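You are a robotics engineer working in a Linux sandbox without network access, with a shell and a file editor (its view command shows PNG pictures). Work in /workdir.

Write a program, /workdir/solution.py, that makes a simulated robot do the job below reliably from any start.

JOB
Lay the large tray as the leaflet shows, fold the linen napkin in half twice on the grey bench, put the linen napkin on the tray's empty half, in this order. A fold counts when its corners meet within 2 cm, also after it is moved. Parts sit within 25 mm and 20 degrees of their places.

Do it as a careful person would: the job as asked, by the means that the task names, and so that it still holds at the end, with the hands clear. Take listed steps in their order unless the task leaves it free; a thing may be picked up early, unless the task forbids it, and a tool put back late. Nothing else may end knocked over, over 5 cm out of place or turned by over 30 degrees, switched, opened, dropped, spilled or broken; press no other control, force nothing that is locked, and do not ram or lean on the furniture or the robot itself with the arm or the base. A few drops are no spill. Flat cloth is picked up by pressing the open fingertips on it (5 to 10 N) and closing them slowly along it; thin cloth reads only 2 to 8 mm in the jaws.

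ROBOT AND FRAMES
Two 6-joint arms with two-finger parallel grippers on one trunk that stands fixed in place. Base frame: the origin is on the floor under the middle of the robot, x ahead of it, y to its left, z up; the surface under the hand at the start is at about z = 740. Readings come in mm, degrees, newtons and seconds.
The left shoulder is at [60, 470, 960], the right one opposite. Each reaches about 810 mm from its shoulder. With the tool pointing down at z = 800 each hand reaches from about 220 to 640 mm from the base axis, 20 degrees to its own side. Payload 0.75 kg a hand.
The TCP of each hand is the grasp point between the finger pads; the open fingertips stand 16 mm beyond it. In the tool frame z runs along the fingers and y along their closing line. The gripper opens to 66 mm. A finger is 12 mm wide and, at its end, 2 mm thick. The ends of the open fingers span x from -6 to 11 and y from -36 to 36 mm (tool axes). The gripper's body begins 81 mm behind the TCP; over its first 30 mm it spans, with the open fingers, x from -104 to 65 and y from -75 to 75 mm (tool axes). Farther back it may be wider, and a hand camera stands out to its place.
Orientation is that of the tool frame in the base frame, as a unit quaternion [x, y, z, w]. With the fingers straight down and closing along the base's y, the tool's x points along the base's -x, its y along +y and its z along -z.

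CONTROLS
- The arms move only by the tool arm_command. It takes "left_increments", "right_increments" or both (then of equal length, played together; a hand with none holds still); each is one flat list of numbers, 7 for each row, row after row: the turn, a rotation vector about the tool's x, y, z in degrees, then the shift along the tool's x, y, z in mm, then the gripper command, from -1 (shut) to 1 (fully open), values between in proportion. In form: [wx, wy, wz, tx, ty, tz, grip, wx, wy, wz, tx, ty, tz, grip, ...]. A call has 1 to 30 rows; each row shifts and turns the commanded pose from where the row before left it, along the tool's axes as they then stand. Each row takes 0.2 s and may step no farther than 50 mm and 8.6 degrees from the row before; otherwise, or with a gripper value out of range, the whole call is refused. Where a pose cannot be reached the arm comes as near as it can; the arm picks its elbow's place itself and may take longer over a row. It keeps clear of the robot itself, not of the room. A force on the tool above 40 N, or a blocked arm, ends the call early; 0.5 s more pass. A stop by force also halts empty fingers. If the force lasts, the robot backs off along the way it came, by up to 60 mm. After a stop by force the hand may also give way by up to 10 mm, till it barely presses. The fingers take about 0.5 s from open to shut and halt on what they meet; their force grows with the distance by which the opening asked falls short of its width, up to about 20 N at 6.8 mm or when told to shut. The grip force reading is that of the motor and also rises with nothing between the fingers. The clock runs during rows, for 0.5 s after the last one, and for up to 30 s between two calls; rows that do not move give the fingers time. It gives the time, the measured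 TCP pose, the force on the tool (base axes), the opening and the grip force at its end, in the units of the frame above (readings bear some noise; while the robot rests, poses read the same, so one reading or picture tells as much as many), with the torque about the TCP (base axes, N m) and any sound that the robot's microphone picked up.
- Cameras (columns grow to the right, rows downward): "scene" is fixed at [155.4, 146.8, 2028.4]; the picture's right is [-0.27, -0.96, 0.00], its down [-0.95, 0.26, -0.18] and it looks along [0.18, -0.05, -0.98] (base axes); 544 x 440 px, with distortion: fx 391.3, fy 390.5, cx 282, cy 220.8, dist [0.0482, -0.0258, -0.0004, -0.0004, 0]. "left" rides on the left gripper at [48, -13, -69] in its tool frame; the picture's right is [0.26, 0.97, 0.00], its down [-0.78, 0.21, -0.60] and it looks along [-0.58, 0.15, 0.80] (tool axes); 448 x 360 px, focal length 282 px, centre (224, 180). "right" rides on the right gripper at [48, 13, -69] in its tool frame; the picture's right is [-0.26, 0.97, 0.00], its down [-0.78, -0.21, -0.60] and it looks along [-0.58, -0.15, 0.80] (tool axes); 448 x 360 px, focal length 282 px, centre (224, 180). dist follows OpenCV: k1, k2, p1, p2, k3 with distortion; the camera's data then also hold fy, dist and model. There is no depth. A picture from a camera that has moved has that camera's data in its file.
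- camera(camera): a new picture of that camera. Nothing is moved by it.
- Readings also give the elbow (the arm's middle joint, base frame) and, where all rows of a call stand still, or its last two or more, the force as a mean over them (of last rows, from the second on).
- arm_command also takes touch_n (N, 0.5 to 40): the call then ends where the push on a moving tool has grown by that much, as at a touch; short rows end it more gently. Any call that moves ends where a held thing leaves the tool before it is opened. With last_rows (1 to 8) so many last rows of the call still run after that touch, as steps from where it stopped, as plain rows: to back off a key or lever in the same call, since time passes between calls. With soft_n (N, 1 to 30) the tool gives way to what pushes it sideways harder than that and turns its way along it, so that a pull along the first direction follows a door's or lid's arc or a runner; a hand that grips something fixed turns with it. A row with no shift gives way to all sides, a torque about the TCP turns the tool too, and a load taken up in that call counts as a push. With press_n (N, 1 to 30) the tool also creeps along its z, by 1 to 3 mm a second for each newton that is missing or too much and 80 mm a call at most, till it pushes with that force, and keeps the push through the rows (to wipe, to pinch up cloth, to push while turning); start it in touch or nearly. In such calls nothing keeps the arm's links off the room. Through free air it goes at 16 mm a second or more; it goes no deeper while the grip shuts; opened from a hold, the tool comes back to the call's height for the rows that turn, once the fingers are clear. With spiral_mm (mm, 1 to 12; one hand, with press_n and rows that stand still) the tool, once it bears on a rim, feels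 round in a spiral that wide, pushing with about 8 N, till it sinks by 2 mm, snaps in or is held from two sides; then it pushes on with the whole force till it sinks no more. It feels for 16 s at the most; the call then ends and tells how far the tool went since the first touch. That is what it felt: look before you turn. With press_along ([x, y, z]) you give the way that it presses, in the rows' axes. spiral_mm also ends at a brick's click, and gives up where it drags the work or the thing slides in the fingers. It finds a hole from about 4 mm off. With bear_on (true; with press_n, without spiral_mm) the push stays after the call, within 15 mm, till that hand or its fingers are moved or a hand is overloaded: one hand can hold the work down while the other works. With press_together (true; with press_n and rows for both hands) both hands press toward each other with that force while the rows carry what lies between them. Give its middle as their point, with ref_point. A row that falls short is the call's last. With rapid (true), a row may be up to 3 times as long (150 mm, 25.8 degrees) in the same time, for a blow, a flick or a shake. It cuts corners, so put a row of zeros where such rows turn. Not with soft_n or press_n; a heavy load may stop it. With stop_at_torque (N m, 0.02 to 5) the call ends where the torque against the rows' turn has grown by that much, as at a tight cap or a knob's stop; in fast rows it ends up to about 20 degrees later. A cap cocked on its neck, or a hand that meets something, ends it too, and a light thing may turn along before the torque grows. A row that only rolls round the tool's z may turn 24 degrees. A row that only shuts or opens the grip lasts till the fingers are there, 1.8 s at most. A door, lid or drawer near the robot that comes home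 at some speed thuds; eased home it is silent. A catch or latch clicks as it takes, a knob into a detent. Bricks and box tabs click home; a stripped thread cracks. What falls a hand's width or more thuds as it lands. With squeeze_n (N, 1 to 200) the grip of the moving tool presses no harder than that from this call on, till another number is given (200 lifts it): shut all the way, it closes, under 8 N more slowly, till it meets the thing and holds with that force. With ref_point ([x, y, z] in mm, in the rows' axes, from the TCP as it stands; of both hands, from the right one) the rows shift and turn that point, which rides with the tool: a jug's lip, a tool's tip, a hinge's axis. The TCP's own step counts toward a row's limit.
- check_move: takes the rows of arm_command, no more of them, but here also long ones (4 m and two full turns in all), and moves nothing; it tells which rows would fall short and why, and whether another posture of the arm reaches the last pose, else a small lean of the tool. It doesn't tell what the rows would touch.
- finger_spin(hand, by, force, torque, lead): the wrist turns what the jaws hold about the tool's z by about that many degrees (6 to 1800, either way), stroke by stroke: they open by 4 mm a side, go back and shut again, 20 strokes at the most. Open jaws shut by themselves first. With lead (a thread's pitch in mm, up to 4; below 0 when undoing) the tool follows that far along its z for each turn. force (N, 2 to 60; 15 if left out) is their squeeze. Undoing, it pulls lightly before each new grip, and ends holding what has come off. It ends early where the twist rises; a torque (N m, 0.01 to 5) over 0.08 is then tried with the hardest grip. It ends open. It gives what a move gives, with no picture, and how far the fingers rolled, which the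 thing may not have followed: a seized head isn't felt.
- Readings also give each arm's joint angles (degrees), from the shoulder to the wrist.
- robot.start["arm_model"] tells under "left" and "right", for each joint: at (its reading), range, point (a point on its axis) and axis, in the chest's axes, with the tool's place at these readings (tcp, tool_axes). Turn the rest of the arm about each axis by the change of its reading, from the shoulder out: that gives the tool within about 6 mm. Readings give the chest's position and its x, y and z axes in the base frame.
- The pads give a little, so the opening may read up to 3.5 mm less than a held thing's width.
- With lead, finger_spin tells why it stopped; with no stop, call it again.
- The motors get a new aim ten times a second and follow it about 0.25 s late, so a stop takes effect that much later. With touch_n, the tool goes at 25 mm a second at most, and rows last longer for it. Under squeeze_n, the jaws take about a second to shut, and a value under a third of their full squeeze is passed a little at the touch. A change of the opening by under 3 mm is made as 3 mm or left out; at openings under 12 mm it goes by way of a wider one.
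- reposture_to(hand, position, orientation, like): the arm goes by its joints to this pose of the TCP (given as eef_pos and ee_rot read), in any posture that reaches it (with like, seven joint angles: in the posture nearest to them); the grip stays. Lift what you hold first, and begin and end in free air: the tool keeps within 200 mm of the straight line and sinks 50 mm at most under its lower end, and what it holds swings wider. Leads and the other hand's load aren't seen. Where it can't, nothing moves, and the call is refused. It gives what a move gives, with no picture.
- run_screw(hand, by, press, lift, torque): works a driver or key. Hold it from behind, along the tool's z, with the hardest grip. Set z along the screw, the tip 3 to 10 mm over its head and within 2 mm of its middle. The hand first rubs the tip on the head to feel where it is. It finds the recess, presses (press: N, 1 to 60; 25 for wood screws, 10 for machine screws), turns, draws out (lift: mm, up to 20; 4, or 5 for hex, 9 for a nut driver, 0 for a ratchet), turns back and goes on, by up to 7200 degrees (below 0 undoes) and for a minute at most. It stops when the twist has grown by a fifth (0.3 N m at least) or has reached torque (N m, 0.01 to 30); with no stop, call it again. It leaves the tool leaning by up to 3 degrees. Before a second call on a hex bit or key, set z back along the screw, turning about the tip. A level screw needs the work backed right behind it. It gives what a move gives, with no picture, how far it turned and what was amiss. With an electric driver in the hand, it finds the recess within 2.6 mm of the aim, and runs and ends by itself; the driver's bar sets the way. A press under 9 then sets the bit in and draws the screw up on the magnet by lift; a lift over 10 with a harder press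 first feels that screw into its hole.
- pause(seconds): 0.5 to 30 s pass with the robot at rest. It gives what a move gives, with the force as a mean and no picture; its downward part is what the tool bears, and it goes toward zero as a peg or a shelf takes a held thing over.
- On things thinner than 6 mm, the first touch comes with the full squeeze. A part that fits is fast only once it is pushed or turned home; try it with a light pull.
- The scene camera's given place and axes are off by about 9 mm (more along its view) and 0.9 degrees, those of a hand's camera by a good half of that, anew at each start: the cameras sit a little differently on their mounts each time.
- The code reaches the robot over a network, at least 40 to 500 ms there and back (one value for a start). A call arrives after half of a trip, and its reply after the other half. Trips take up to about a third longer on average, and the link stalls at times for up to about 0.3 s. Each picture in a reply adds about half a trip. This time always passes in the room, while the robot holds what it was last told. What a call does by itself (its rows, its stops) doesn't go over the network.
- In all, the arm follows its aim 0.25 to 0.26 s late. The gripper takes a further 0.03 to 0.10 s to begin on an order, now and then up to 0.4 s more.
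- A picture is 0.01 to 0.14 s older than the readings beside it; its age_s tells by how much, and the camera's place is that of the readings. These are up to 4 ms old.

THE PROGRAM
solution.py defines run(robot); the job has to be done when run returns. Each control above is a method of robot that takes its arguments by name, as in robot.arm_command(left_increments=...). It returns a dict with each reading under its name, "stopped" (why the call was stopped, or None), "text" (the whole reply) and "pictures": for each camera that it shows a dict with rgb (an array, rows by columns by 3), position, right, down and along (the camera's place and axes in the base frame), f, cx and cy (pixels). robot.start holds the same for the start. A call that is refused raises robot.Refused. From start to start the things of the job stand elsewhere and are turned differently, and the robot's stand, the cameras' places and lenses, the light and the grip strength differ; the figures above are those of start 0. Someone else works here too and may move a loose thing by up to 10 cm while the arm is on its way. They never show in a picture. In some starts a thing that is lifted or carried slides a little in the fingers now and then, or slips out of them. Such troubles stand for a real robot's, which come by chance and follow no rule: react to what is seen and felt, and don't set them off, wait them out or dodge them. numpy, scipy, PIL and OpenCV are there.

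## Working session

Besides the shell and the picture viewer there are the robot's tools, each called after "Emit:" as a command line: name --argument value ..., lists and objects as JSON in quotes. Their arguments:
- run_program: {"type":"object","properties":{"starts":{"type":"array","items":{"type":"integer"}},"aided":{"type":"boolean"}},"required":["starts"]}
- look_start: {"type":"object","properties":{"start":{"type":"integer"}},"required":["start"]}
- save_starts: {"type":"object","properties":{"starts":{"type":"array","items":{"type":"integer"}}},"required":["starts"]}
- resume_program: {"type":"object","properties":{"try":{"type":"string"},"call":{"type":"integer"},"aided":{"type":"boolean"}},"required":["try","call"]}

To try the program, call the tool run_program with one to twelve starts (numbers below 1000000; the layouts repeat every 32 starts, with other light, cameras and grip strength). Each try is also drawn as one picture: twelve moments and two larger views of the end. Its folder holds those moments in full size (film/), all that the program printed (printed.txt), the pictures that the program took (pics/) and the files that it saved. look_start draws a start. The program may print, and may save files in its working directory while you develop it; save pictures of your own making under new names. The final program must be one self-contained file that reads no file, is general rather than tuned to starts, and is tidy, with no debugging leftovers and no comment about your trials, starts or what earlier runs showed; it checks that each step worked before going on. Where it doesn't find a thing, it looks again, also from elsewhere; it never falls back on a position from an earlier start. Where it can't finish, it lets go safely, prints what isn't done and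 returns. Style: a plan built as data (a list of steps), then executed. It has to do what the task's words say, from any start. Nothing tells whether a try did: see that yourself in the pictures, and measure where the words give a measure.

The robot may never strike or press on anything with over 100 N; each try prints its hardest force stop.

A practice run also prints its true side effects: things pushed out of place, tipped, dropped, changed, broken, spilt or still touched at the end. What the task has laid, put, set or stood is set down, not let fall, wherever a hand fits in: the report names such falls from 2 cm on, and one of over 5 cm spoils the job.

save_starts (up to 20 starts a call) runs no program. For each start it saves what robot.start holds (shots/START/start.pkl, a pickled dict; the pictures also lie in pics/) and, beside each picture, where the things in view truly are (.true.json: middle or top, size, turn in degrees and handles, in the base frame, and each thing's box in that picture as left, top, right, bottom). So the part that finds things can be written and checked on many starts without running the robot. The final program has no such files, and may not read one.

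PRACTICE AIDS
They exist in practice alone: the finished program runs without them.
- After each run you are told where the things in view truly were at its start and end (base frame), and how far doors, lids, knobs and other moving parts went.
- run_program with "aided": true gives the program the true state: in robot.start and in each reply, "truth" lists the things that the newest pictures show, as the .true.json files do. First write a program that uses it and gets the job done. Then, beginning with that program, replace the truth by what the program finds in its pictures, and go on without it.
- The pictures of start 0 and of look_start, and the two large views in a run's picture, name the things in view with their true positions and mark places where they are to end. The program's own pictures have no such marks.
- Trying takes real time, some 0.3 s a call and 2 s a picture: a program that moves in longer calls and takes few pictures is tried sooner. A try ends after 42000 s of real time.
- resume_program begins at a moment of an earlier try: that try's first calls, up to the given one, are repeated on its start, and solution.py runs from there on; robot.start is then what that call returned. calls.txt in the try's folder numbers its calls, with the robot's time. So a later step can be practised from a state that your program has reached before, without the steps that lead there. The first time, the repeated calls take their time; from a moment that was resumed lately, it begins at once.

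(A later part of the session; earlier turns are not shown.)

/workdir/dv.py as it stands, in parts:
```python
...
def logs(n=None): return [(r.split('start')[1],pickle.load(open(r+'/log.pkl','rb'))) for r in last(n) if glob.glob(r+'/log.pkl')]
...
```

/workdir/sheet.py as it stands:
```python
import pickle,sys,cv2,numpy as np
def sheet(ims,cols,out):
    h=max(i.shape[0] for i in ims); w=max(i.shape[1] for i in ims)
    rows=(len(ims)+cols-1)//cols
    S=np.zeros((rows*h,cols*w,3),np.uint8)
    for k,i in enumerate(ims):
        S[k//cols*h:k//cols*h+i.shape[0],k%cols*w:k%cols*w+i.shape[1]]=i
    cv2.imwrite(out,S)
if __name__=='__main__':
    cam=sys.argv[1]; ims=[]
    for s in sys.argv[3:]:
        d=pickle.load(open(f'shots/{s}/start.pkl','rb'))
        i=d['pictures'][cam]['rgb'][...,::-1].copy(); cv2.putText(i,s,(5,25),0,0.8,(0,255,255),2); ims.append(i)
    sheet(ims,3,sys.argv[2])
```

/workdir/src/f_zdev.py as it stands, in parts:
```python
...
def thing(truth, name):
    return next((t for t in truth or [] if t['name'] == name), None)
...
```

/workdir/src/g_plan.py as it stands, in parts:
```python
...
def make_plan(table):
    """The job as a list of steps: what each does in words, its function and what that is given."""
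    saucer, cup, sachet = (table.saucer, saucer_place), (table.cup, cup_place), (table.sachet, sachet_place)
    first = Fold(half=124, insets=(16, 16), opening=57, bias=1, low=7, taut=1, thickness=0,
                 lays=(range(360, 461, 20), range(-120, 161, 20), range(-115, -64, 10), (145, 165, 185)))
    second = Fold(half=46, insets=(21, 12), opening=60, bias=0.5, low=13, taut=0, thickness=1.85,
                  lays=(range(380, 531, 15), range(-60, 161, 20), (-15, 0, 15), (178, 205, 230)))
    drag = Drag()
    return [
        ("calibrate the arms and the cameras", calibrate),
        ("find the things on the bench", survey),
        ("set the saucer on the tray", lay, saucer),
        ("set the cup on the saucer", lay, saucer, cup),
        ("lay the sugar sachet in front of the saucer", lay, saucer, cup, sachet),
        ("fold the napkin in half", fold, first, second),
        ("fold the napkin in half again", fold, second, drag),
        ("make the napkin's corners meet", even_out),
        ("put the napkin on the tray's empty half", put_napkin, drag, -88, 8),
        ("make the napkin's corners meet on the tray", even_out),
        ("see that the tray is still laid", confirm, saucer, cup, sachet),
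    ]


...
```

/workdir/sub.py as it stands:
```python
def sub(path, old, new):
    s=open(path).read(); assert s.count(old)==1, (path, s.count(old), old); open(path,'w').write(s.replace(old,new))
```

```bash
cd /workdir && cat src/c_things.py
```

```text
# The things: how they look, what room they take and where they can be held

def in_frame(poses, centre, yaw):
    """Takes poses from the own frame of a thing at this place into the base frame."""
    frame = spin(Z, yaw)
    return centre + (frame @ poses[0][..., None])[..., 0], frame @ poses[1]


def stages(*poses):
    """Joins the hover, near, hold and lifted poses of some holds, which are given by their fingertips."""
    tips, axes = (np.stack(np.broadcast_arrays(*part), 1) for part in zip(*poses))
    return tips - axes[..., 2] * TIP, axes


class Thing:
    """Something on the bench: the middle of its foot and its heading, once it has been seen.

    A thing is searched for in steps of step mm and at the headings yaws. One that is carried also names the jaws'
    opening to take it, their parting to let go, their squeeze, the widths that they read with it, the radius that it
    needs on its way (girth) and how near to its place it has to sit (tolerance).
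    """

    centre, yaw = None, 0.0
    rounding, hollow = 0.0, False  # its corners' radius, and whether fingers may reach into it
    symmetry, free_turn = 180, 0  # the turn after which it looks the same, and the turn that does not matter
    least, slop = 0.4, 2.5  # the score at which it counts as seen, and how far its edges may be off
    distance, pitches = 280, (0, -15, 15)  # from where a hand looks at it
    last_look = 0  # the stage of a hold from which the hand sees it for the last time
    dock, touch = 0, 24  # how far from the front it comes to its place, and the force that ends its way down

    def looks(self):
        return [self.edges()]

    def find(self, view, around, reach):
        """Score, foot and heading of what looks most like the thing within reach of a point."""
        places, yaws = grid(around, reach, self.step, around[2]), np.array(self.yaws, float)
        fits = [fit(view, edges, places, yaws, self.step, self.slop) for edges in self.looks()]
        return max(fits, key=lambda found: found[0])

    def see(self, view, around, reach, level):
        """Takes the thing's place from a view, if it shows clearly there; level gives the height that it stands on."""
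        score, centre, yaw = self.find(view, at_height(around, level(around)), reach)
        note("see", self.name, score, centre, yaw)  # dev
        if score < self.least:
            return False
        if level(centre) != centre[2]:
            _, centre, yaw = self.find(view, at_height(centre, level(centre)), 2 * self.step)
        self.centre = centre
        if len(self.yaws) > 1:
            self.yaw += wrap(yaw - self.yaw, self.symmetry)
        return True

    def still_there(self, view):
        score, centre, _ = self.find(view, self.centre, 115)
        note("hover", self.name, score, centre - self.centre if score else None)  # dev
        return score > 0.08 and gap(centre, self.centre) < 9

    def sits(self, goal, yaw, leeway):
        askew = abs(wrap(self.yaw - yaw, self.symmetry))
        note("bring", self.name, self.centre, self.yaw, "goal", goal, "off", gap(self.centre, goal), askew)  # dev
        return gap(self.centre, goal) < self.tolerance + leeway and askew <= max(11 + leeway, self.free_turn)

    def blocks(self):
        return [Block(self.centre, self.yaw, self.size, self.centre[2] + self.height, self.rounding, self.hollow)]


class Leaflet(Thing):
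    name, size, height, step, yaws, least = "leaflet", (195, 420), 265, 16, range(-24, 25, 4), 0.36
    distance, pitches, slop = 520, (25, 10, 35), 14

    def edges(self):
        """A white sheet that leans back and shows six pictures of the tray."""
        face, foot = spin(Y, -63.0), -X * self.size[0] / 2

        def patch(up, left, height, width, count):
            return sides(foot + (rectangle(height, width) + vec(up, left, 0)) @ face.T, count, face[:, 2])
        pictures = [patch(up, left, 56, 112, 2) for up in (62, 185) for left in (-135, 0, 135)]
        return [(*patch(148, 0, 297, 420, 8), "light", 1), (*map(np.concatenate, zip(*pictures)), "wood", 3)]

    def blocks(self):
        return [Block(self.centre + polar(self.yaw) * 17 * k, self.yaw, (195 - 34 * k, 420), BENCH_Z + 67 * (k + 1))
                for k in range(4)]


class Tray(Thing):
    name, size, height, rounding, hollow, floor = "tray", (266, 381), 16, 70, True, 8
    step, yaws, distance = 14, range(-90, 90, 6), 400

    def edges(self):
        quarter = vec((132, 35, 15), (128, 110, 15), (120, 137, 15), (95, 158, 15), (80, 178, 15), (55, 188, 15))
        half = np.r_[quarter, quarter[::-1] * vec(-1, 1, 1)]
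        return [(*sides(np.r_[half, half * vec(-1, -1, 1)], 2), "wood", 1)]

    def spot(self, right, back):
        """A point on the tray's floor, given from its middle."""
        return self.centre + spin(Z, self.yaw) @ vec(back, -right, self.floor)


class Saucer(Thing):
    name, size, height, rounding, well = "saucer", (153, 153), 21, 76, 7
    step, yaws, symmetry, free_turn, least, distance = 10, [0], 30, 180, 0.35, 300
    opening, parting, squeeze, widths, tolerance, girth = 30, 24, 200, (1, 16), 11, 76

    def edges(self):
        return [(*circle(74, 20), "green", 1)]

    def holds(self, laid=False):
        """One finger slides in under the rim; once lifted, the hand swings down so that the saucer hangs level."""
        around, roll, pitch = combos(range(0, 360, 15), (-90, 90), (50, 42))
        out, axes = polar(around), tool(around + 180, pitch, roll)
        tips = out * 64 + Z * 5.2 + tool(around + 180, pitch + 90)[..., 2] * self.opening / 2
        return stages((tips + out * 50 + Z * 55, axes), (tips + out * 17 + Z * (11 if laid else 3), axes), (tips, axes),
                      (tips + Z * 42, tool(around + 180, 64, roll))), (pitch - 50) / 4


class Cup(Thing):
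    name, size, height, rounding = "cup", (104, 104), 63, 52
    step, yaws, symmetry, least, pitches, last_look = 6, [0], 360, 0.38, (-12, 18, 0), 1
    opening, parting, squeeze, widths, tolerance, girth, touch = 36, 24, 200, (1, 12), 9, 56, 8

    def looks(self):
        """The white rim stands out from a dark ground; over white cloth it does so only from the shaded inside."""
        rim = [(*circle(50, 62.5), "line", 4), (*circle(52, 61), "light", 1), (*circle(52, 61), "green", -1)]
        return rim, [*rim, (*circle(47.5, 62), "light", -3)]

    def see(self, view, *where):
        """The cup counts as seen only with its handle, whose heading is the cup's."""
        if not super().see(view, *where):
            return False
        yaws, bow = np.arange(0, 360.0, 2), np.radians(np.arange(-90, 91, 15))
        ring = np.c_[68 + 13 * np.cos(bow), 0 * bow, 37 + 14 * np.sin(bow)]
        points = [self.centre + ring @ np.swapaxes(spin(Z, yaws + aside), 1, 2) for aside in (0, -16, 16)]
        scores = sum(contrast(view, "glaze", points[0], beside).mean(1) for beside in points[1:]) / 2
        scores = ndimage.gaussian_filter1d(scores, 1.5, mode="wrap")
        yaw = wrap(yaws[scores.argmax()])
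        clear = scores.max() > scores[np.abs(wrap(yaws - yaw)) > 20].max() + 0.2
        note("handle", scores.max(), yaw, clear)  # dev
        if clear:
            self.yaw = yaw
        return clear

    def blocks(self):
        handle = Block(self.centre + polar(self.yaw) * 65, self.yaw, (40, 14), self.centre[2] + 56, 7)
        return [*super().blocks(), handle]

    def holds(self, laid=False):
        """The wall is pinched just under the rim, away from the handle."""
        around, roll, skew = combos(range(45, 316, 15), (-90, 90), (-66, -52, -36, -18, 0, 18, 36, 52, 66))
        axes, steep = (tool(around + 180, 13, roll) @ spin(Y, angle) for angle in (skew, np.clip(skew, -36, 36)))
        tips = polar(around) * 47.5 + Z * 55 + axes[..., 2] * TIP
        return stages((tips - steep[..., 2] * 75, axes), (tips - steep[..., 2] * 32, axes), (tips, axes),
                      (tips + Z * (68 if laid else 46), axes)), -np.abs(skew) / 18


class Holder(Thing):
    name, size, height = "sugar holder", (40, 64), 24


class Sachet(Thing):
    """Its heading runs through its face while it stands in the holder, and along its length once it lies."""

    name, standing = "sugar sachet", True
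    step, yaws, least, distance, pitches = 6, range(-90, 90, 12), 0.45, 260, (5, 20, -10)
    opening, parting, squeeze, widths, tolerance, girth, dock = 66, 58, 5, (42, 54), 13, 44, 35

    def __init__(self, holder):
        self.holder = holder

    size = property(lambda self: (6, 50) if self.standing else (72, 50))
    height = property(lambda self: 77 if self.standing else 5)
    hollow = property(lambda self: not self.standing)

    def edges(self):
        if not self.standing:
            return [(*sides(rectangle(*self.size, 3), 8), "maroon", 1)]
        points, outs = sides(vec((0, -25, 24), (0, 25, 24), (0, 25, 77), (0, -25, 77)), 8, X)
        return [(points[12:28], outs[12:28], "maroon", 2), (*sides(rectangle(*self.holder.size, 8), 5), "green", 1)]

    def see(self, view, around, reach, level):
        """It is looked for as it was last known, standing or lying, and then the other way."""
        for _ in range(2):
            if super().see(view, around, reach, level):
                if self.standing:
                    self.holder.centre, self.holder.yaw = self.centre, self.yaw
                return True
            self.standing = not self.standing
        return False

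    def holds(self, laid=False):
        """It is held by its side edges near one end, so that it can swing flat between the fingertips."""
        end, roll, pitch, skew, lean = combos((0, 180), (0, 180), range(5, 56, 10), (0, -10, 10, -20, 20), (25, 35))
        if self.standing and not laid:
            axes = spin(X, skew) @ tool(end, pitch, roll)
            tips, lift = Z * (63 - np.abs(skew[:, None]) * 0.4) + axes[..., 2] * 6, 42
        else:
            axes = tool(end, -lean, roll)
            tips, lift = polar(end) * 20 + Z * 4.5, 50
        fingers = axes[..., 2]
        liking = -np.abs(pitch + lean - 70) / 20 - np.abs(skew) / 5
        return stages(*((tips + shift, axes) for shift in (-fingers * 75, -fingers * 30, 0, Z * lift))), liking


class Napkin(Thing):
    """Its own y points to an open edge; once it is folded twice, its own x points to the second crease."""

    name, size, height, folds, slides = "napkin", (NAPKIN_SIDE, NAPKIN_SIDE), 8, 0, 0
    step, least, slop, distance, pitches = 12, 0.5, 7, 400, (-15, 0, -15)
    sizes = [size], [(NAPKIN_SIDE, 122), (NAPKIN_SIDE, 100)], [(124, 124), (102, 124), (124, 102), (102, 102)]

    symmetry = property(lambda self: 180 if self.folds == 1 else 90)
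    yaws = property(lambda self: self.yaw + np.arange(-self.symmetry / 2, self.symmetry / 2, 5))

    def edges(self):
        return [(*sides(rectangle(*self.size, 1), 12), "cloth", 1)]

    def outline(self, centre, yaw):
        """The corners of the napkin's ideal shape at a place."""
        return centre + rectangle(*self.size, 0.5 + self.folds) @ spin(Z, yaw).T

    @staticmethod
    def brightness(view):
        return np.exp(view.colours["cloth"] / 4)

    def see(self, view, *where):
        """It is looked for in narrower sizes too, since the creases take up more or less of the cloth."""
        for self.size in self.sizes[self.folds]:
            if super().see(view, *where) and self.measure(view):
                return True
        return False

    def measure(self, view):
        """Finds the corners that it really has, its rim where that lies flat and the middles of two opposite sides."""
        corners = ideal = self.outline(self.centre, self.yaw)
        scale = view.lens[0, 0] / self.distance
        for reach in (14, 7, 4):
            points, outs = sides(corners, 20)
            trace = Trace(view, self.brightness(view), points, np.cross(Z, outs), reach * scale)
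            rim = view.onto(trace.pixels, ideal[0, 2])

            def moved(x):
                return ideal + np.c_[x.reshape(4, 2), np.zeros(4)]

            def misfit(x):
                points, outs = sides(moved(x), 20)
                return np.r_[((points - rim) * outs).sum(1)[trace.good], x / 30, (pdist(moved(x)) - pdist(ideal)) / 12]
            corners = moved(least_squares(misfit, (corners - ideal)[:, :2].ravel(), loss="soft_l1").x)
        to_creases = ((corners[3] - rim) @ polar(self.yaw + vec(-90, 0)).T)[:, :self.folds]
        flat = trace.good & (to_creases > 42).all(1)
        self.corners, self.rim, self.tangents = corners, rim[flat], np.cross(Z, outs)[flat]
        if self.folds == 2:
            self.centre, self.yaw = at_height(corners.mean(0), self.centre[2]), heading(corners[3] - corners[1]) + 45
        self.waist = np.median(np.where(trace.good[:, None], rim, points).reshape(4, 20, 3)[::2, 7:13], axis=1)
        note("corners", corners[:, :2].round(1).tolist(), trace.good.reshape(4, -1).sum(1))  # dev
        return trace.good.reshape(4, -1).sum(1).min() > 4 and flat.sum() > 9

    def as_seen(self, view, point):
        """Where a hand that has this view finds a point of the napkin; None if the napkin no longer lies there."""
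        play = 20, 20, 3, 0.05, 0.05, 0.5
        shifted, trace = register(view, self.brightness(view), self.rim, self.tangents, 10, play)
        seen = at_height(view.origin + view.axes @ shifted.axes.T @ (point - shifted.origin), point[2])
        note("as seen", seen - point, int(trace.good.sum()), len(self.rim))  # dev
        return seen if trace.good.sum() > 9 and gap(seen, point) < 7 else None

    def tips(self, view):
        """The two layers' corners that lie farthest apart, or None; the outline shows some, the stripes the top one."""
        corner, outward = self.corners[1], polar(self.yaw + 135)
        points = grid(corner, 76, 0.5, corner[2] - 1).reshape(305, 305, 3)
        hidden = np.isnan(view.colours["light"])[..., None]
        rgb = sample(np.where(hidden, np.nan, cv2.GaussianBlur(view.rgb, (0, 0), 0.6)), view.project(points))
        white, red = rgb.min(2), np.log((rgb[..., 0] + 4) / (rgb[..., 1] + 4))
        beside, shown, away = self.blocks()[0].beside(points), np.isfinite(white), gap(points, corner)
        inside, outside = shown & (beside < -8) & (away < 75), shown & (beside > 12) & (away < 54)
        if min(inside.sum(), outside.sum()) < 500 or shown[away < 34].mean() < 0.8:
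            return None
        bright = white > (np.median(white[inside]) + np.percentile(white[outside], 75)) / 2
        parts = ndimage.label(bright & (away < 72))[0]
        cloth = ndimage.binary_fill_holes(closed(parts == np.bincount(parts.ravel(), parts.ravel() > 0).argmax(), 7))
        share = ndimage.gaussian_filter(np.where(shown, cloth, np.nan), 6, truncate=2)
        tips, ahead = points[cloth & (share < 0.425) & (away < 36)], np.where(cloth, points @ outward, -np.inf)
        on_free_edge = cloth & (share < 0.46) & (away < 60) & ((points - corner) @ polar(self.yaw) < 12)
        strays = points[on_free_edge & (ahead == ndimage.maximum_filter(ahead, 19))]
        inside &= ndimage.binary_erosion(closed(bright, 15), iterations=12, border_value=1)
        if not inside.any():
            return None
        parts = ndimage.label(inside & (red > np.percentile(red[inside], (50, 98)).mean()))[0]
        stripes = points[(parts > 0) & (np.bincount(parts.ravel())[parts] > 200)]
        if not len(tips) or not len(stripes):
            return None
        top = stripes[np.argmax(stripes @ outward)] + outward * 30.5
        tips = np.r_[tips[tips @ outward > np.max(tips @ outward) - 13], strays, [top]]
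        self.dbg = points[cloth & ~ndimage.binary_erosion(cloth)]  # dev
        return tips[list(np.unravel_index(gap(tips[:, None], tips).argmax(), (len(tips),) * 2))]
```

```bash
cd /workdir && cat res2.py; python3 res2.py 041 | cut -c1-220
```

```text
import sys,re
from dv import last
for r in last(sys.argv[1]):
    N=open(r+'/notes.txt').read().split('\n'); out=[]
    for l in N:
        if l.startswith('RESULT fold the napkin in half again'): out.append('F2 '+l.split()[-1])
        elif l.startswith('RESULT fold'): out.append('F1 '+l[l.find('['):].replace('.0','').replace(' ',''))
        elif l.startswith('RESULT tips'): w=l.split(); out.append(f"t{w[2].split('.')[0]}/{w[4]}")
        elif l.startswith('RESULT carry'): out.append('carry'+re.sub(r'\s+',' ',l[12:]))
        elif l.startswith('TROUBLE'): out.append(l)
        elif l.startswith('STOP'): out.append('STOP')
        elif l.startswith('REL pinch') and l.split(' w ')[1].startswith('0.'): out.append('miss')
    print(r.split('start')[1],*out)
256 STOP F1 [8,6,6,8] F2 12 t8/12 carry [-6.3 -4.5 0. ] -10.27 t5/16
257 F1 [3,4,4,3] F2 15 t6/15 carry [-7.4 0.2 0. ] -10.99 t17/18 t7/10
258 F1 [6,2,2,6] F2 16 t12/16 carry [-15.3 -11.1 0. ] -9.68 t13/17
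259 F1 [4,7,7,4] F2 15 t16/15 t7/7 carry [-22.1 -27.6 0. ] 6.99 t9/7
260 F1 [4,2,2,4] F2 9 t6/9 carry [-13.1 0.6 0. ] -2.74 t6/15
261 F1 [10,5,5,10] F2 42 t5/42 carry [-6.3 6.8 0. ] -18.64 t9/47
262 F1 [1,8,8,1] F2 6 t3/6 carry [-15.7 -16.7 0. ] 15.01 t7/7
263 F1 [11,9,9,11] F2 13 t12/13 carry [-7.7 -4.8 0. ] -1.65 t17/23 t8/18
264 F1 [2,5,5,2] F2 23 t3/23 carry [-14.4 -11.8 0. ] -5.44 t5/17
265 F1 [7,2,2,7] F2 8 t5/8 carry [-11.8 -7.4 0. ] 7.53 t11/12
266 F1 [8,3,3,8] F2 15 t12/15 carry [-10. -5.3 0. ] -10.76 t6/16
267 F1 [5,2,2,5] F2 12 t6/12 carry [-21.4 -22.3 0. ] -3.05 t6/9
```

```bash
cd /workdir && python3 - <<'E'
from dv import *
o=[]
for s,L in logs('041'):
    for l in L[::-1]:
        n=thing(l['truth'],'linen napkin'); h=thing(l['truth'],"tray's empty half")
        if n and h:
            c=A(n['corners'])[:,:2]; hc=A(h.get('centre',h.get('top')))[:2]
            print(s,(A(n['centre'])[:2]-hc).round(),(c.mean(0)-hc).round(),(c.min(0)-hc).round(),(c.max(0)-hc).round()); o.append(np.r_[A(n['centre'])[:2]-hc,c.mean(0)-hc]); break
print(np.mean(o,0),np.std(o,0)); print(h); print(n)
E
```

```text
256 [  9. -11.] [ 7. -5.] [-48. -60.] [72. 64.]
257 [5. 1.] [-0.  6.] [-59. -47.] [70. 68.]
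258 [ -3. -14.] [-7. -7.] [-73. -65.] [66. 59.]
259 [ -2. -29.] [ -8. -24.] [-71. -88.] [48. 39.]
260 [ 3. -1.] [-3.  6.] [-62. -58.] [59. 66.]
261 [8. 1.] [ 8. 12.] [-55. -46.] [75. 83.]
262 [  1. -14.] [ -9. -11.] [-82. -85.] [52. 63.]
263 [ 2. -4.] [-4.  1.] [-59. -60.] [53. 58.]
264 [ -2. -14.] [-6. -4.] [-66. -57.] [63. 53.]
265 [ 3. -2.] [-3. -2.] [-77. -79.] [47. 74.]
266 [ 5. -5.] [ 0. -1.] [-54. -61.] [67. 60.]
267 [ -6. -22.] [-12. -20.] [-71. -85.] [55. 42.]
[ 1.9 -9.5 -3.1 -4.1] [ 4.3  9.1  5.7 10.1]
{'name': "tray's empty half", 'top': [390.0, -282.0, 748.0], 'size': [174.0, 190.0], 'yaw': -90.0}
{'name': 'linen napkin', 'centre': [384.0, -304.0, 752.0], 'corners': [[319.0, -240.0, 749.0], [326.0, -367.0, 755.0], [423.0, -355.0, 752.0], [445.0, -248.0, 755.0]], 'top_z': 767.0, 'own_corners': [[321.0, -240.0, 748.0], [322.0, -241.0, 750.0], [319.0, -240.0, 749.0], [322.0, -249.0, 749.0]], 'lies_open': 0.18}
```

```bash
cd /workdir && python3 - <<'E'
from sub import sub
sub('src/g_plan.py','put_napkin, drag, -88, 8)','put_napkin, drag, -95, 8)')
E
./mk.sh && rm -rf src_053 && cp -r src src_053 && awk 'length>120 && !/# dev$/' src/[a-eg]*.py src/f_cloth.py; cat src/d_table.py
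```

```text
# Finding things

def park_pose(arm):
    return vec(200, arm.shoulder[1], 1060), tool(0)


def viewpoint(arm, target, blocks, distance, swing, pitch):
    """A pose from which the hand's camera has the target in the open part of its picture."""
    toward = heading(target - arm.shoulder)
    turned, lean, farther = combos((0, -20, 20, -40, 40), range(-25, 60, 5), (0, 50, 100))
    axes = spin(np.cross(Z, polar(toward)), -lean) @ tool(toward + swing + turned, pitch)
    sight = axes @ unit(arm.mount[1] @ vec(0, -0.15, 1))
    position = target - sight * (distance + farther[:, None]) - axes @ arm.mount[0]
    room = np.minimum(position[:, 2] - BENCH_Z - 60, gap(position, arm.shoulder) - 130)
    eases = np.minimum(ease(arm, position, axes, blocks) - 3, room / 4)
    best = np.argmax(np.minimum(eases, ENOUGH) - np.abs(turned) / 20 - np.abs(lean) / 10 - farther / 25)
    return position[best], axes[best]


class Table:
    """What is known about the bench and the things on it, and the ways of looking at them."""

    MIDDLE, REACH = vec(540, -80, BENCH_Z), (310, 660)

    def __init__(self, rig):
        self.rig = rig
        self.tray, self.leaflet, self.napkin = Tray(), Leaflet(), Napkin()
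        self.saucer, self.cup, self.holder = Saucer(), Cup(), Holder()
        self.sachet = Sachet(self.holder)
        self.solids = self.leaflet, self.tray, self.saucer, self.cup, self.sachet, self.holder
        self.front = None

    def blocks(self, but=None):
        known = [thing for thing in self.solids if thing is not but and thing.centre is not None]
        return [block for thing in known for block in thing.blocks()]

    def level(self, thing, point):
        """The height of what the thing would stand on at this point."""
        tray, saucer = self.tray, self.saucer
        on_tray = thing is not tray and tray.centre is not None and tray.blocks()[0].beside(point) < 0
        on_saucer = thing is self.cup and saucer.centre is not None and gap(point, saucer.centre) < 45
        return BENCH_Z + tray.floor * on_tray + saucer.well * on_saucer

    def free_spots(self, thing):
        """Spots between the arms that have room for the thing, the handiest first."""
        spots = grid((430, 0), (140, 240), 20.0, BENCH_Z)
        radius = thing.size[0] / 2 + 25 * (thing is self.cup)
        gaps = [block.beside(spots) for block in self.blocks(thing)]
        room = np.min([spots[:, 0] - self.front, *gaps], axis=0) - radius
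        reach = np.max([gap(spots, arm.shoulder) for arm in self.rig.arms], axis=0)
        off_cloth = np.minimum(self.napkin.blocks()[0].beside(spots), radius)
        chosen = [spot for spot in [self.tray.spot(-85, 0)] if gap(spot, self.rig.left.shoulder) < 700]
        for index in np.argsort(np.abs(reach - 600) / 3 - np.minimum(room, 60) - np.maximum(off_cloth, 0) / 2):
            if room[index] > 8 and all(gap(spots[index], spot) > 70 for spot in chosen):
                chosen.append(spots[index])
        return chosen[:8]

    def park(self, *arms):
        away = {arm: park_pose(arm) for arm in arms if np.linalg.norm(arm.pose[0] - park_pose(arm)[0]) > 30}
        if away:
            self.rig.travel(away, self.blocks(), rest=2)

    def send(self, arm, pose, opening=66):
        """Takes one hand to a pose in free air, with the other one out of its way."""
        self.park(self.rig.other(arm))
        arm.grip = opening / 33 - 1
        for _ in range(2):
            stopped = self.rig.travel({arm: pose}, self.blocks(), rest=3)
            if not stopped or "out of reach" in stopped:
                return
            self.rig.move(arm, arm.pose[0] + Z * 40)
        raise Trouble(f"the {arm.name} hand met something on its way")

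    def look_at(self, point, distance, swing, pitch):
        """A view of the point from the hand that is to work there."""
        arm = self.rig.right if gap(point, self.rig.right.shoulder) < 700 or point[1] < 0 else self.rig.left
        self.send(arm, viewpoint(arm, point, self.blocks(), distance, swing, pitch))
        return self.rig.look(arm)

    def overview(self):
        self.park(*self.rig.arms)
        return self.rig.look()

    def see(self, thing, view, around, reach):
        return thing.see(view, around, reach, lambda point: self.level(thing, point))

    def spots(self, thing, view, around, reach):
        """Whether the view shows where the thing is, if not yet all about it."""
        before = thing.centre
        self.see(thing, view, around, reach)
        return thing.centre is not before

    def leads(self, thing, overview=None):
        """Looks all over the bench, in an overview and then from the hands; yields wherever the thing seems to be."""
        if self.spots(thing, overview or self.overview(), self.MIDDLE, self.REACH):
            yield thing.centre
        for x, y in ((420, 0), (420, -330), (640, -330), (640, 0), (640, 330), (420, 330)):
            point = vec(x, y, BENCH_Z)
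            if self.spots(thing, self.look_at(point, 480, 0, thing.pitches[0]), point, 280):
                yield thing.centre
        raise Trouble(f"the {thing.name} cannot be made out anywhere")

    def locate(self, thing):
        """Takes a close look at a thing, from other sides too, and searches for it if it has gone; returns the view."""
        TAG[0] = "locate " + thing.name  # dev
        leads = self.leads(thing)
        while True:
            for swing, pitch in zip((0, 35, -35), thing.pitches):
                view = self.look_at(thing.centre + Z * thing.height / 2, thing.distance, swing, pitch)
                if self.see(thing, view, thing.centre, 130):
                    report(self, thing)  # dev
                    return view
            next(leads)


# Calibration and survey

class Sighting:
    """The napkin's edges in an uncalibrated picture, with the joint angles at which a hand took it."""

    def __init__(self, rig, arm, napkin):
        self.arm, self.angles = arm, arm and arm.angles
        self.view = rig.picture(arm.name if arm else "scene")
        places = grid(napkin.centre, 130, 20, BENCH_Z)
        score, centre, yaw = fit(self.view, napkin.edges(), places, np.arange(0, 90.0, 6), 24, 24)
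        self.clear = score > 0.35
        if self.clear:
            points, outs = sides(napkin.outline(centre, napkin.yaw + wrap(yaw - napkin.yaw, 90)), 30)
            self.trace = register(self.view, napkin.brightness(self.view), points, np.cross(Z, outs), 32)[1]
            self.clear = np.sort(self.trace.good.reshape(4, -1).sum(1))[1] > 5 and self.trace.good.sum() > 45
        note("sighting", score, centre, yaw, self.clear)  # dev

    def differs_from(self, other):
        """Whether the napkin has moved between two sightings from the same place."""
        return self.clear and other.clear and np.median(gap(self.trace.pixels, other.trace.pixels)) > 1.5

    def calibrated(self, errors):
        return self.arm.calibrated(self.view, self.angles, errors) if self.arm else self.view.shifted(errors)


def fingertips(arm):
    """Points in the tool frame on the outline that the open fingertips show the hand's camera, and the way along it."""
    far = vec((-5.9, 33, -2), (-2.0, 33, 16.2), (8.1, 33, 16.2), (13.9, 33, -2))
    near = vec((15.0, -33, -2), (8.1, -33, 16.4), (-2.3, -33, 16.5), (-4.2, -33, -2))
    starts, ends = (np.r_[far[part], near[part]] * vec(1, arm.side, 1) for part in (slice(0, 3), slice(1, 4)))
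    t = np.linspace(0.2, 0.8, 6)[:, None, None]
    return (starts + (ends - starts) * t).reshape(-1, 3), np.tile(unit(ends - starts) * arm.side, (6, 1))


def fit_calibration(rig, napkin, sightings):
    """Joint offsets, camera mounts, the scene camera's place and the napkin's; and each sighting's misfit in pixels."""
    spread = np.r_[np.tile([0.7, 0.3, 0.3, 2.5, 1.5, 3, 5, 5, 5, 0.4, 0.4, 0.4], 2), 6, 6, 10, 0.6, 0.6, 0.6]
    own = {rig.left: slice(0, 12), rig.right: slice(12, 24), None: slice(24, 30)}
    views = {arm: [s.view for s in sightings if s.arm is arm] for arm in rig.arms}
    fingers = {}

    def misfits(x):
        points = sides(napkin.outline(napkin.centre + vec(*x[30:32], 0), napkin.yaw + x[32]), 30)[0]
        return ([s.trace.misfit(s.calibrated(x[own[s.arm]]), points) for s in sightings]
                + [trace.misfit(arm.mounted(views[arm][0], x[own[arm]]), fingertips(arm)[0])
                   for arm, trace in fingers.items()])

    def solve(x):
        return least_squares(lambda x: np.concatenate([*misfits(x), x[:30] / spread]), x, loss="soft_l1").x

    x = solve(np.zeros(33))
    note("napkin only", x, [round(np.sqrt(np.mean(m ** 2)), 2) for m in misfits(x)])  # dev
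    for arm in rig.arms:
        brightest = np.max([cv2.GaussianBlur(view.rgb.mean(2), (0, 0), 0.7) for view in views[arm]], axis=0)
        trace = register(arm.mounted(views[arm][0], x[own[arm]]), brightest, *fingertips(arm), 6)[1]
        if trace.good.sum() > 27:
            fingers[arm] = trace
    x = solve(x)
    note("with fingers", x, [round(np.sqrt(np.mean(m ** 2)), 2) for m in misfits(x)], [int(t.good.sum()) for t in fingers.values()])  # dev
    return x, vec(*[np.sqrt(np.mean(m ** 2)) for m in misfits(x)[:len(sightings)]])


def calibrate(table):
    """Finds the errors of both arms and of all cameras from pictures of the napkin lying still."""
    rig, napkin = table.rig, table.napkin
    for _ in range(3):
        overview = table.overview()
        next(table.leads(napkin, overview))
        table.spots(table.leaflet, overview, table.MIDDLE, table.REACH)
        table.park(*rig.arms)
        TAG[0] = "calibrate"  # dev
        sightings = [Sighting(rig, None, napkin)]
        for arm in rig.arms:
            for swing, pitch in ((0, 28), (60, 0), (0, 0), (-60, 0), (20, -18)):
                table.send(arm, viewpoint(arm, napkin.centre, table.blocks(), 400, swing * arm.side, pitch))
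                sightings.append(Sighting(rig, arm, napkin))
        table.park(*rig.arms)
        if Sighting(rig, None, napkin).differs_from(sightings[0]):
            continue
        sightings = [s for s in sightings if s.clear]
        while all(sum(s.arm is arm for s in sightings) > 2 for arm in rig.arms):
            x, misfits = fit_calibration(rig, napkin, sightings)
            if misfits.max() < 0.7:
                rig.left.errors, rig.right.errors, rig.scene_error = x[:12], x[12:24], x[24:30]
                napkin.centre, napkin.yaw = napkin.centre + vec(*x[30:32], 0), napkin.yaw + x[32]
                return
            del sightings[misfits.argmax()]
    raise Trouble("the pictures of the napkin do not agree")


def front_edge(table):
    """The x of the bench's front edge: the last long step in brightness between the robot and the tray."""
    tray = table.tray
    nearest = tray.centre[0] - tray.size[0] / 2
    TAG[0] = "front"  # dev
    for aside, pitch in ((60, -25), (-40, -15), (140, -35)):
        view = table.look_at(vec(nearest - 30, tray.centre[1] + aside, BENCH_Z), 330, 0, pitch)
        strip = grid((nearest - 68, tray.centre[1] + aside), (55, 150), 2.5, BENCH_Z).reshape(45, -1, 3)
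        light = np.log(sample(view.rgb.mean(2), view.project(strip)) + 4)
        steps = np.abs(np.nan_to_num(np.clip(light[3:] - light[:-3], -0.3, 0.3)).mean(1))
        note("front", strip[np.flatnonzero(steps >= 0.7 * steps.max())[-1], 0, 0], steps.max(), (steps * 100).astype(int))  # dev
        if steps.max() > 0.07:
            return strip[np.flatnonzero(steps > 0.7 * steps.max())[-1], 0, 0] - 3
    return nearest - 30


def survey(table):
    """Finds every thing, and the front edge of the bench."""
    TAG[0] = "survey"  # dev
    overview = table.overview()
    for thing in table.solids[:-1]:
        next(table.leads(thing, overview))
    table.locate(table.leaflet)
    table.locate(table.tray)
    table.front = front_edge(table)
```

Emit:
run_program --starts '[320,321,322,323,324,325,326,327,332,333,334,335]' --aided true

```text
start 320: the program ran to its end; ended at 520 s after 232 calls; force stops 0; side effects: none; picture: runs/053_start320/film.png
truly, at the start (base frame, mm): green saucer middle [326.0, 265.0, 751.0], turned -85.0 degrees; green cup middle [639.0, 252.0, 771.0], turned 117.0 degrees; sugar sachet middle [566.0, -303.0, 781.0], turned -78.0 degrees; linen napkin middle [400.0, -50.0, 740.0], its own corners [[255.0, 85.0, 740.0], [265.0, -195.0, 740.0], [545.0, -185.0, 740.0], [535.0, 95.0, 740.0]], 100% lying open; grey bench top [560.0, -150.0, 740.0], turned -90.0 degrees; tray's empty half top [390.0, -332.0, 748.0], turned -90.0 degrees; microwave timer dial middle [550.0, 827.0, 1007.0], turned to 0.0 degrees (shut 0.0, open 300.0); microwave power dial middle [550.0, 827.0, 1104.0], turned to 180.0 degrees (shut 0.0, open 180.0); large wooden tray middle [390.0, -415.0, 748.0], turned -90.0 degrees
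truly, at the end (base frame, mm): green saucer middle [427.0, -499.0, 759.0], turned -85.0 degrees; green cup middle [410.0, -495.0, 786.0], turned -178.0 degrees; sugar sachet middle [312.0, -502.0, 750.0], turned -180.0 degrees; linen napkin middle [414.0, -330.0, 752.0], its own corners [[347.0, -267.0, 748.0], [349.0, -274.0, 750.0], [355.0, -272.0, 749.0], [347.0, -286.0, 749.0]], 17% lying open; grey bench top [560.0, -150.0, 740.0], turned -90.0 degrees; tray's empty half top [390.0, -332.0, 748.0], turned -90.0 degrees; large wooden tray middle [390.0, -415.0, 748.0], turned -90.0 degrees
truly, parts that move: microwave timer dial turns from 0 (shut) to 300 (open) degrees: 0 at the start, 0 to 0 on the way, 0 at the end; microwave power dial turns from 0 (shut) to 180 (open) degrees: 180 at the start, 180 to 180 on the way, 180 at the end

start 321: the program ran to its end; ended at 521 s after 260 calls; force stops 0; side effects: none; picture: runs/053_start321/film.png
truly, at the start (base frame, mm): green saucer middle [337.0, 254.0, 751.0], turned -117.0 degrees; green cup middle [594.0, 213.0, 771.0], turned 32.0 degrees; sugar sachet middle [635.0, -357.0, 781.0], turned -95.0 degrees; linen napkin middle [450.0, -50.0, 740.0], its own corners [[305.0, 85.0, 740.0], [315.0, -195.0, 740.0], [595.0, -185.0, 740.0], [585.0, 95.0, 740.0]], 100% lying open; grey bench top [610.0, -150.0, 740.0], turned -90.0 degrees; tray's empty half top [440.0, -332.0, 748.0], turned -90.0 degrees; large wooden tray middle [440.0, -415.0, 748.0], turned -90.0 degrees
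truly, at the end (base frame, mm): green saucer middle [479.0, -499.0, 759.0], turned -116.0 degrees; green cup middle [459.0, -499.0, 786.0], turned -171.0 degrees; sugar sachet middle [362.0, -500.0, 750.0], turned -1.0 degrees; linen napkin middle [463.0, -326.0, 754.0], its own corners [[417.0, -254.0, 748.0], [403.0, -268.0, 751.0], [404.0, -259.0, 751.0], [408.0, -267.0, 750.0]], 16% lying open; grey bench top [610.0, -150.0, 740.0], turned -90.0 degrees; tray's empty half top [440.0, -332.0, 748.0], turned -90.0 degrees; large wooden tray middle [440.0, -415.0, 748.0], turned -90.0 degrees

start 322: the program ran to its end; ended at 521 s after 238 calls; force stops 0; side effects: none; picture: runs/053_start322/film.png
truly, at the start (base frame, mm): green saucer middle [366.0, 304.0, 751.0], turned -102.0 degrees; green cup middle [646.0, 289.0, 771.0], turned 149.0 degrees; sugar sachet middle [629.0, -267.0, 781.0], turned -84.0 degrees; linen napkin middle [450.0, 50.0, 740.0], its own corners [[305.0, 185.0, 740.0], [315.0, -95.0, 740.0], [595.0, -85.0, 740.0], [585.0, 195.0, 740.0]], 100% lying open; grey bench top [610.0, -50.0, 740.0], turned -90.0 degrees; tray's empty half top [440.0, -232.0, 748.0], turned -90.0 degrees; microwave timer dial middle [600.0, 927.0, 1007.0], turned to 0.0 degrees (shut 0.0, open 300.0); microwave power dial middle [600.0, 927.0, 1104.0], turned to 180.0 degrees (shut 0.0, open 180.0); brass finial middle [450.0, -1040.0, 775.0], turned -90.0 degrees
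truly, at the end (base frame, mm): green saucer middle [476.0, -400.0, 759.0], turned -100.0 degrees; green cup middle [467.0, -401.0, 787.0], turned 177.0 degrees; sugar sachet middle [361.0, -403.0, 750.0], turned 180.0 degrees; linen napkin middle [448.0, -229.0, 753.0], its own corners [[397.0, -163.0, 748.0], [390.0, -168.0, 749.0], [388.0, -166.0, 748.0], [397.0, -168.0, 749.0]], 18% lying open; grey bench top [610.0, -50.0, 740.0], turned -90.0 degrees; tray's empty half top [440.0, -232.0, 748.0], turned -90.0 degrees; large wooden tray middle [440.0, -315.0, 748.0], turned -90.0 degrees
truly, parts that move: microwave timer dial turns from 0 (shut) to 300 (open) degrees: 0 at the start, 0 to 0 on the way, 0 at the end; microwave power dial turns from 0 (shut) to 180 (open) degrees: 180 at the start, 180 to 180 on the way, 180 at the end

start 323: the program ran to its end; ended at 469 s after 233 calls; force stops 0; side effects: none; picture: runs/053_start323/film.png
truly, at the start (base frame, mm): green saucer middle [417.0, 437.0, 751.0], turned 99.0 degrees; green cup middle [656.0, 191.0, 771.0], turned 133.0 degrees; sugar sachet middle [572.0, -59.0, 781.0], turned -113.0 degrees; linen napkin middle [343.0, 234.0, 740.0], its own corners [[204.0, 375.0, 740.0], [202.0, 95.0, 740.0], [482.0, 93.0, 740.0], [484.0, 373.0, 740.0]], 100% lying open; grey bench top [560.0, 100.0, 740.0], turned -90.0 degrees; tray's empty half top [390.0, -82.0, 748.0], turned -90.0 degrees; brass finial middle [400.0, -890.0, 775.0], turned -90.0 degrees; brass finial middle [450.0, -890.0, 775.0], turned -90.0 degrees; dark post middle [450.0, -940.0, 830.0], turned -90.0 degrees; post board middle [420.0, -940.0, 757.0], turned -90.0 degrees
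truly, at the end (base frame, mm): green saucer middle [431.0, -255.0, 759.0], turned 98.0 degrees; green cup middle [419.0, -253.0, 786.0], turned 178.0 degrees; sugar sachet middle [311.0, -258.0, 750.0], turned -176.0 degrees; linen napkin middle [407.0, -86.0, 754.0], its own corners [[362.0, -11.0, 748.0], [357.0, -22.0, 750.0], [353.0, -19.0, 749.0], [353.0, -27.0, 748.0]], 17% lying open; grey bench top [560.0, 100.0, 740.0], turned -90.0 degrees; tray's empty half top [390.0, -82.0, 748.0], turned -90.0 degrees

start 324: the program ran to its end; ended at 630 s after 246 calls; force stops 0; side effects: none; picture: runs/053_start324/film.png
truly, at the start (base frame, mm): green saucer middle [359.0, 208.0, 751.0], turned -117.0 degrees; green cup middle [550.0, 223.0, 771.0], turned -72.0 degrees; sugar sachet middle [649.0, -346.0, 781.0], turned -92.0 degrees; linen napkin middle [481.0, -106.0, 740.0], its own corners [[335.0, 28.0, 740.0], [347.0, -252.0, 740.0], [627.0, -240.0, 740.0], [615.0, 40.0, 740.0]], 100% lying open; grey bench top [610.0, -200.0, 740.0], turned -90.0 degrees; tray's empty half top [440.0, -382.0, 748.0], turned -90.0 degrees; large wooden tray middle [440.0, -465.0, 748.0], turned -90.0 degrees; sugar holder middle [649.0, -346.0, 752.0], turned -92.0 degrees
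truly, at the end (base frame, mm): green saucer middle [474.0, -551.0, 759.0], turned -117.0 degrees; green cup middle [460.0, -550.0, 786.0], turned -179.0 degrees; sugar sachet middle [357.0, -551.0, 750.0], turned -1.0 degrees; linen napkin middle [452.0, -375.0, 753.0], its own corners [[395.0, -315.0, 764.0], [393.0, -318.0, 761.0], [397.0, -309.0, 759.0], [392.0, -325.0, 763.0]], 17% lying open; grey bench top [610.0, -200.0, 740.0], turned -90.0 degrees; tray's empty half top [440.0, -382.0, 748.0], turned -90.0 degrees; large wooden tray middle [440.0, -465.0, 748.0], turned -90.0 degrees

start 325: the program ran to its end; ended at 506 s after 235 calls; force stops 0; side effects: none; picture: runs/053_start325/film.png
truly, at the start (base frame, mm): green saucer middle [366.0, 334.0, 751.0], turned 16.0 degrees; green cup middle [634.0, 200.0, 771.0], turned 46.0 degrees; sugar sachet middle [581.0, -113.0, 781.0], turned -66.0 degrees; linen napkin middle [400.0, 0.0, 740.0], its own corners [[255.0, 135.0, 740.0], [265.0, -145.0, 740.0], [545.0, -135.0, 740.0], [535.0, 145.0, 740.0]], 100% lying open; grey bench top [560.0, -100.0, 740.0], turned -90.0 degrees; tray's empty half top [390.0, -282.0, 748.0], turned -90.0 degrees; large wooden tray middle [390.0, -365.0, 748.0], turned -90.0 degrees; sugar holder middle [581.0, -113.0, 752.0], turned -66.0 degrees
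truly, at the end (base frame, mm): green saucer middle [428.0, -448.0, 759.0], turned 14.0 degrees; green cup middle [416.0, -453.0, 787.0], turned -177.0 degrees; sugar sachet middle [311.0, -450.0, 750.0], turned -1.0 degrees; linen napkin middle [399.0, -280.0, 752.0], its own corners [[344.0, -211.0, 748.0], [338.0, -217.0, 751.0], [343.0, -211.0, 748.0], [339.0, -225.0, 749.0]], 17% lying open; grey bench top [560.0, -100.0, 740.0], turned -90.0 degrees; tray's empty half top [390.0, -282.0, 748.0], turned -90.0 degrees; large wooden tray middle [390.0, -365.0, 748.0], turned -90.0 degrees

start 326: the program ran to its end; ended at 516 s after 243 calls; force stops 0; side effects: none; picture: runs/053_start326/film.png
truly, at the start (base frame, mm): green saucer middle [329.0, 146.0, 751.0], turned 71.0 degrees; green cup middle [638.0, 179.0, 771.0], turned -68.0 degrees; sugar sachet middle [625.0, -276.0, 781.0], turned -76.0 degrees; linen napkin middle [450.0, -100.0, 740.0], its own corners [[305.0, 35.0, 740.0], [315.0, -245.0, 740.0], [595.0, -235.0, 740.0], [585.0, 45.0, 740.0]], 100% lying open; grey bench top [610.0, -200.0, 740.0], turned -90.0 degrees; tray's empty half top [440.0, -382.0, 748.0], turned -90.0 degrees; microwave timer dial middle [600.0, 777.0, 1007.0], turned to 0.0 degrees (shut 0.0, open 300.0); microwave power dial middle [600.0, 777.0, 1104.0], turned to 180.0 degrees (shut 0.0, open 180.0); large wooden tray middle [440.0, -465.0, 748.0], turned -90.0 degrees; sugar holder middle [625.0, -276.0, 752.0], turned -76.0 degrees
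truly, at the end (base frame, mm): green saucer middle [482.0, -550.0, 759.0], turned 43.0 degrees; green cup middle [470.0, -550.0, 786.0], turned -176.0 degrees; sugar sachet middle [360.0, -554.0, 750.0], turned 0.0 degrees; linen napkin middle [449.0, -375.0, 752.0], its own corners [[393.0, -307.0, 748.0], [397.0, -305.0, 749.0], [397.0, -315.0, 748.0], [391.0, -312.0, 749.0]], 18% lying open; grey bench top [610.0, -200.0, 740.0], turned -90.0 degrees; tray's empty half top [440.0, -382.0, 748.0], turned -90.0 degrees; large wooden tray middle [440.0, -465.0, 748.0], turned -90.0 degrees
truly, parts that move: microwave timer dial turns from 0 (shut) to 300 (open) degrees: 0 at the start, 0 to 0 on the way, 0 at the end; microwave power dial turns from 0 (shut) to 180 (open) degrees: 180 at the start, 180 to 180 on the way, 180 at the end

start 327: the program ran to its end; ended at 535 s after 255 calls; force stops 0; side effects: none; picture: runs/053_start327/film.png
truly, at the start (base frame, mm): green saucer middle [338.0, 184.0, 751.0], turned -86.0 degrees; green cup middle [524.0, 92.0, 771.0], turned -37.0 degrees; sugar sachet middle [629.0, -354.0, 781.0], turned -80.0 degrees; linen napkin middle [450.0, -150.0, 740.0], its own corners [[305.0, -15.0, 740.0], [315.0, -295.0, 740.0], [595.0, -285.0, 740.0], [585.0, -5.0, 740.0]], 100% lying open; grey bench top [610.0, -250.0, 740.0], turned -90.0 degrees; tray's empty half top [440.0, -432.0, 748.0], turned -90.0 degrees; large wooden tray middle [440.0, -515.0, 748.0], turned -90.0 degrees; sugar holder middle [629.0, -354.0, 752.0], turned -80.0 degrees
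truly, at the end (base frame, mm): green saucer middle [475.0, -596.0, 759.0], turned -115.0 degrees; green cup middle [465.0, -599.0, 787.0], turned 178.0 degrees; sugar sachet middle [359.0, -604.0, 750.0], turned -180.0 degrees; linen napkin middle [444.0, -437.0, 753.0], its own corners [[384.0, -379.0, 749.0], [386.0, -392.0, 749.0], [385.0, -392.0, 748.0], [385.0, -394.0, 749.0]], 16% lying open; grey bench top [610.0, -250.0, 740.0], turned -90.0 degrees; tray's empty half top [440.0, -432.0, 748.0], turned -90.0 degrees; large wooden tray middle [440.0, -515.0, 748.0], turned -90.0 degrees

start 332: the program ran to its end; ended at 467 s after 208 calls; force stops 0; side effects: none; picture: runs/053_start332/film.png
truly, at the start (base frame, mm): green saucer middle [342.0, 178.0, 751.0], turned -6.0 degrees; green cup middle [560.0, 204.0, 771.0], turned -85.0 degrees; sugar sachet middle [633.0, -337.0, 781.0], turned -81.0 degrees; linen napkin middle [489.0, -82.0, 740.0], its own corners [[326.0, 31.0, 740.0], [376.0, -244.0, 740.0], [652.0, -195.0, 740.0], [602.0, 81.0, 740.0]], 100% lying open; grey bench top [610.0, -200.0, 740.0], turned -90.0 degrees; tray's empty half top [440.0, -382.0, 748.0], turned -90.0 degrees
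truly, at the end (base frame, mm): green saucer middle [479.0, -544.0, 759.0], turned -4.0 degrees; green cup middle [465.0, -548.0, 786.0], turned -178.0 degrees; sugar sachet middle [361.0, -553.0, 750.0], turned -180.0 degrees; linen napkin middle [445.0, -378.0, 752.0], its own corners [[384.0, -319.0, 756.0], [377.0, -329.0, 754.0], [376.0, -320.0, 756.0], [379.0, -320.0, 756.0]], 18% lying open; grey bench top [610.0, -200.0, 740.0], turned -90.0 degrees; tray's empty half top [440.0, -382.0, 748.0], turned -90.0 degrees; large wooden tray middle [440.0, -465.0, 748.0], turned -90.0 degrees

start 333: the program ran to its end; ended at 445 s after 228 calls; force stops 0; side effects: none; picture: runs/053_start333/film.png
truly, at the start (base frame, mm): green saucer middle [348.0, 207.0, 751.0], turned -160.0 degrees; green cup middle [559.0, 192.0, 771.0], turned -155.0 degrees; sugar sachet middle [652.0, -294.0, 781.0], turned -103.0 degrees; linen napkin middle [466.0, -80.0, 740.0], its own corners [[317.0, 50.0, 740.0], [336.0, -229.0, 740.0], [615.0, -210.0, 740.0], [596.0, 69.0, 740.0]], 100% lying open; grey bench top [610.0, -200.0, 740.0], turned -90.0 degrees; tray's empty half top [440.0, -382.0, 748.0], turned -90.0 degrees; large wooden tray middle [440.0, -465.0, 748.0], turned -90.0 degrees; sugar holder middle [652.0, -294.0, 752.0], turned -103.0 degrees
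truly, at the end (base frame, mm): green saucer middle [478.0, -542.0, 759.0], turned -157.0 degrees; green cup middle [466.0, -541.0, 786.0], turned -177.0 degrees; sugar sachet middle [360.0, -554.0, 750.0], turned -180.0 degrees; linen napkin middle [449.0, -375.0, 753.0], its own corners [[386.0, -322.0, 756.0], [385.0, -323.0, 748.0], [388.0, -315.0, 749.0], [389.0, -326.0, 757.0]], 17% lying open; grey bench top [610.0, -200.0, 740.0], turned -90.0 degrees; tray's empty half top [440.0, -382.0, 748.0], turned -90.0 degrees; large wooden tray middle [440.0, -465.0, 748.0], turned -90.0 degrees

start 334: the program ran to its end; ended at 612 s after 257 calls; force stops 0; side effects: none; picture: runs/053_start334/film.png
truly, at the start (base frame, mm): green saucer middle [417.0, 218.0, 751.0], turned -5.0 degrees; green cup middle [601.0, 197.0, 771.0], turned 30.0 degrees; sugar sachet middle [579.0, -360.0, 781.0], turned -71.0 degrees; linen napkin middle [375.0, -53.0, 740.0], its own corners [[245.0, 97.0, 740.0], [225.0, -183.0, 740.0], [505.0, -203.0, 740.0], [525.0, 77.0, 740.0]], 100% lying open; grey bench top [560.0, -150.0, 740.0], turned -90.0 degrees; tray's empty half top [390.0, -332.0, 748.0], turned -90.0 degrees; large wooden tray middle [390.0, -415.0, 748.0], turned -90.0 degrees; sugar holder middle [579.0, -360.0, 752.0], turned -71.0 degrees; leaflet middle [796.0, -331.0, 873.0], turned -88.0 degrees
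truly, at the end (base frame, mm): green saucer middle [425.0, -498.0, 759.0], turned -2.0 degrees; green cup middle [409.0, -504.0, 786.0], turned -177.0 degrees; sugar sachet middle [310.0, -498.0, 750.0], turned 0.0 degrees; linen napkin middle [407.0, -328.0, 755.0], its own corners [[352.0, -276.0, 748.0], [345.0, -277.0, 751.0], [346.0, -277.0, 750.0], [344.0, -282.0, 748.0]], 17% lying open; grey bench top [560.0, -150.0, 740.0], turned -90.0 degrees; tray's empty half top [390.0, -332.0, 748.0], turned -90.0 degrees; large wooden tray middle [390.0, -415.0, 748.0], turned -90.0 degrees

start 335: the program ran to its end; ended at 348 s after 179 calls; force stops 0; side effects: none; picture: runs/053_start335/film.png
truly, at the start (base frame, mm): green saucer middle [418.0, 281.0, 751.0], turned 174.0 degrees; green cup middle [701.0, 187.0, 771.0], turned 86.0 degrees; sugar sachet middle [621.0, -116.0, 781.0], turned -87.0 degrees; linen napkin middle [450.0, 50.0, 740.0], its own corners [[305.0, 185.0, 740.0], [315.0, -95.0, 740.0], [595.0, -85.0, 740.0], [585.0, 195.0, 740.0]], 100% lying open; grey bench top [610.0, -50.0, 740.0], turned -90.0 degrees; tray's empty half top [440.0, -232.0, 748.0], turned -90.0 degrees
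truly, at the end (base frame, mm): green saucer middle [475.0, -396.0, 759.0], turned 167.0 degrees; green cup middle [458.0, -395.0, 786.0], turned -171.0 degrees; sugar sachet middle [359.0, -398.0, 750.0], turned 0.0 degrees; linen napkin middle [443.0, -34.0, 743.0], its own corners [[311.0, 14.0, 754.0], [326.0, -154.0, 740.0], [599.0, -110.0, 740.0], [535.0, 82.0, 740.0]], 62% lying open; grey bench top [610.0, -50.0, 740.0], turned -90.0 degrees; tray's empty half top [440.0, -232.0, 748.0], turned -90.0 degrees; large wooden tray middle [440.0, -315.0, 748.0], turned -90.0 degrees
Could not fold the napkin in half: the napkin cannot be made out anywhere.
Not done: fold the napkin in half; fold the napkin in half again; make the napkin's corners meet; put the napkin on the tray's empty half; make the napkin's corners meet on the tray; see that the tray is still laid.
```

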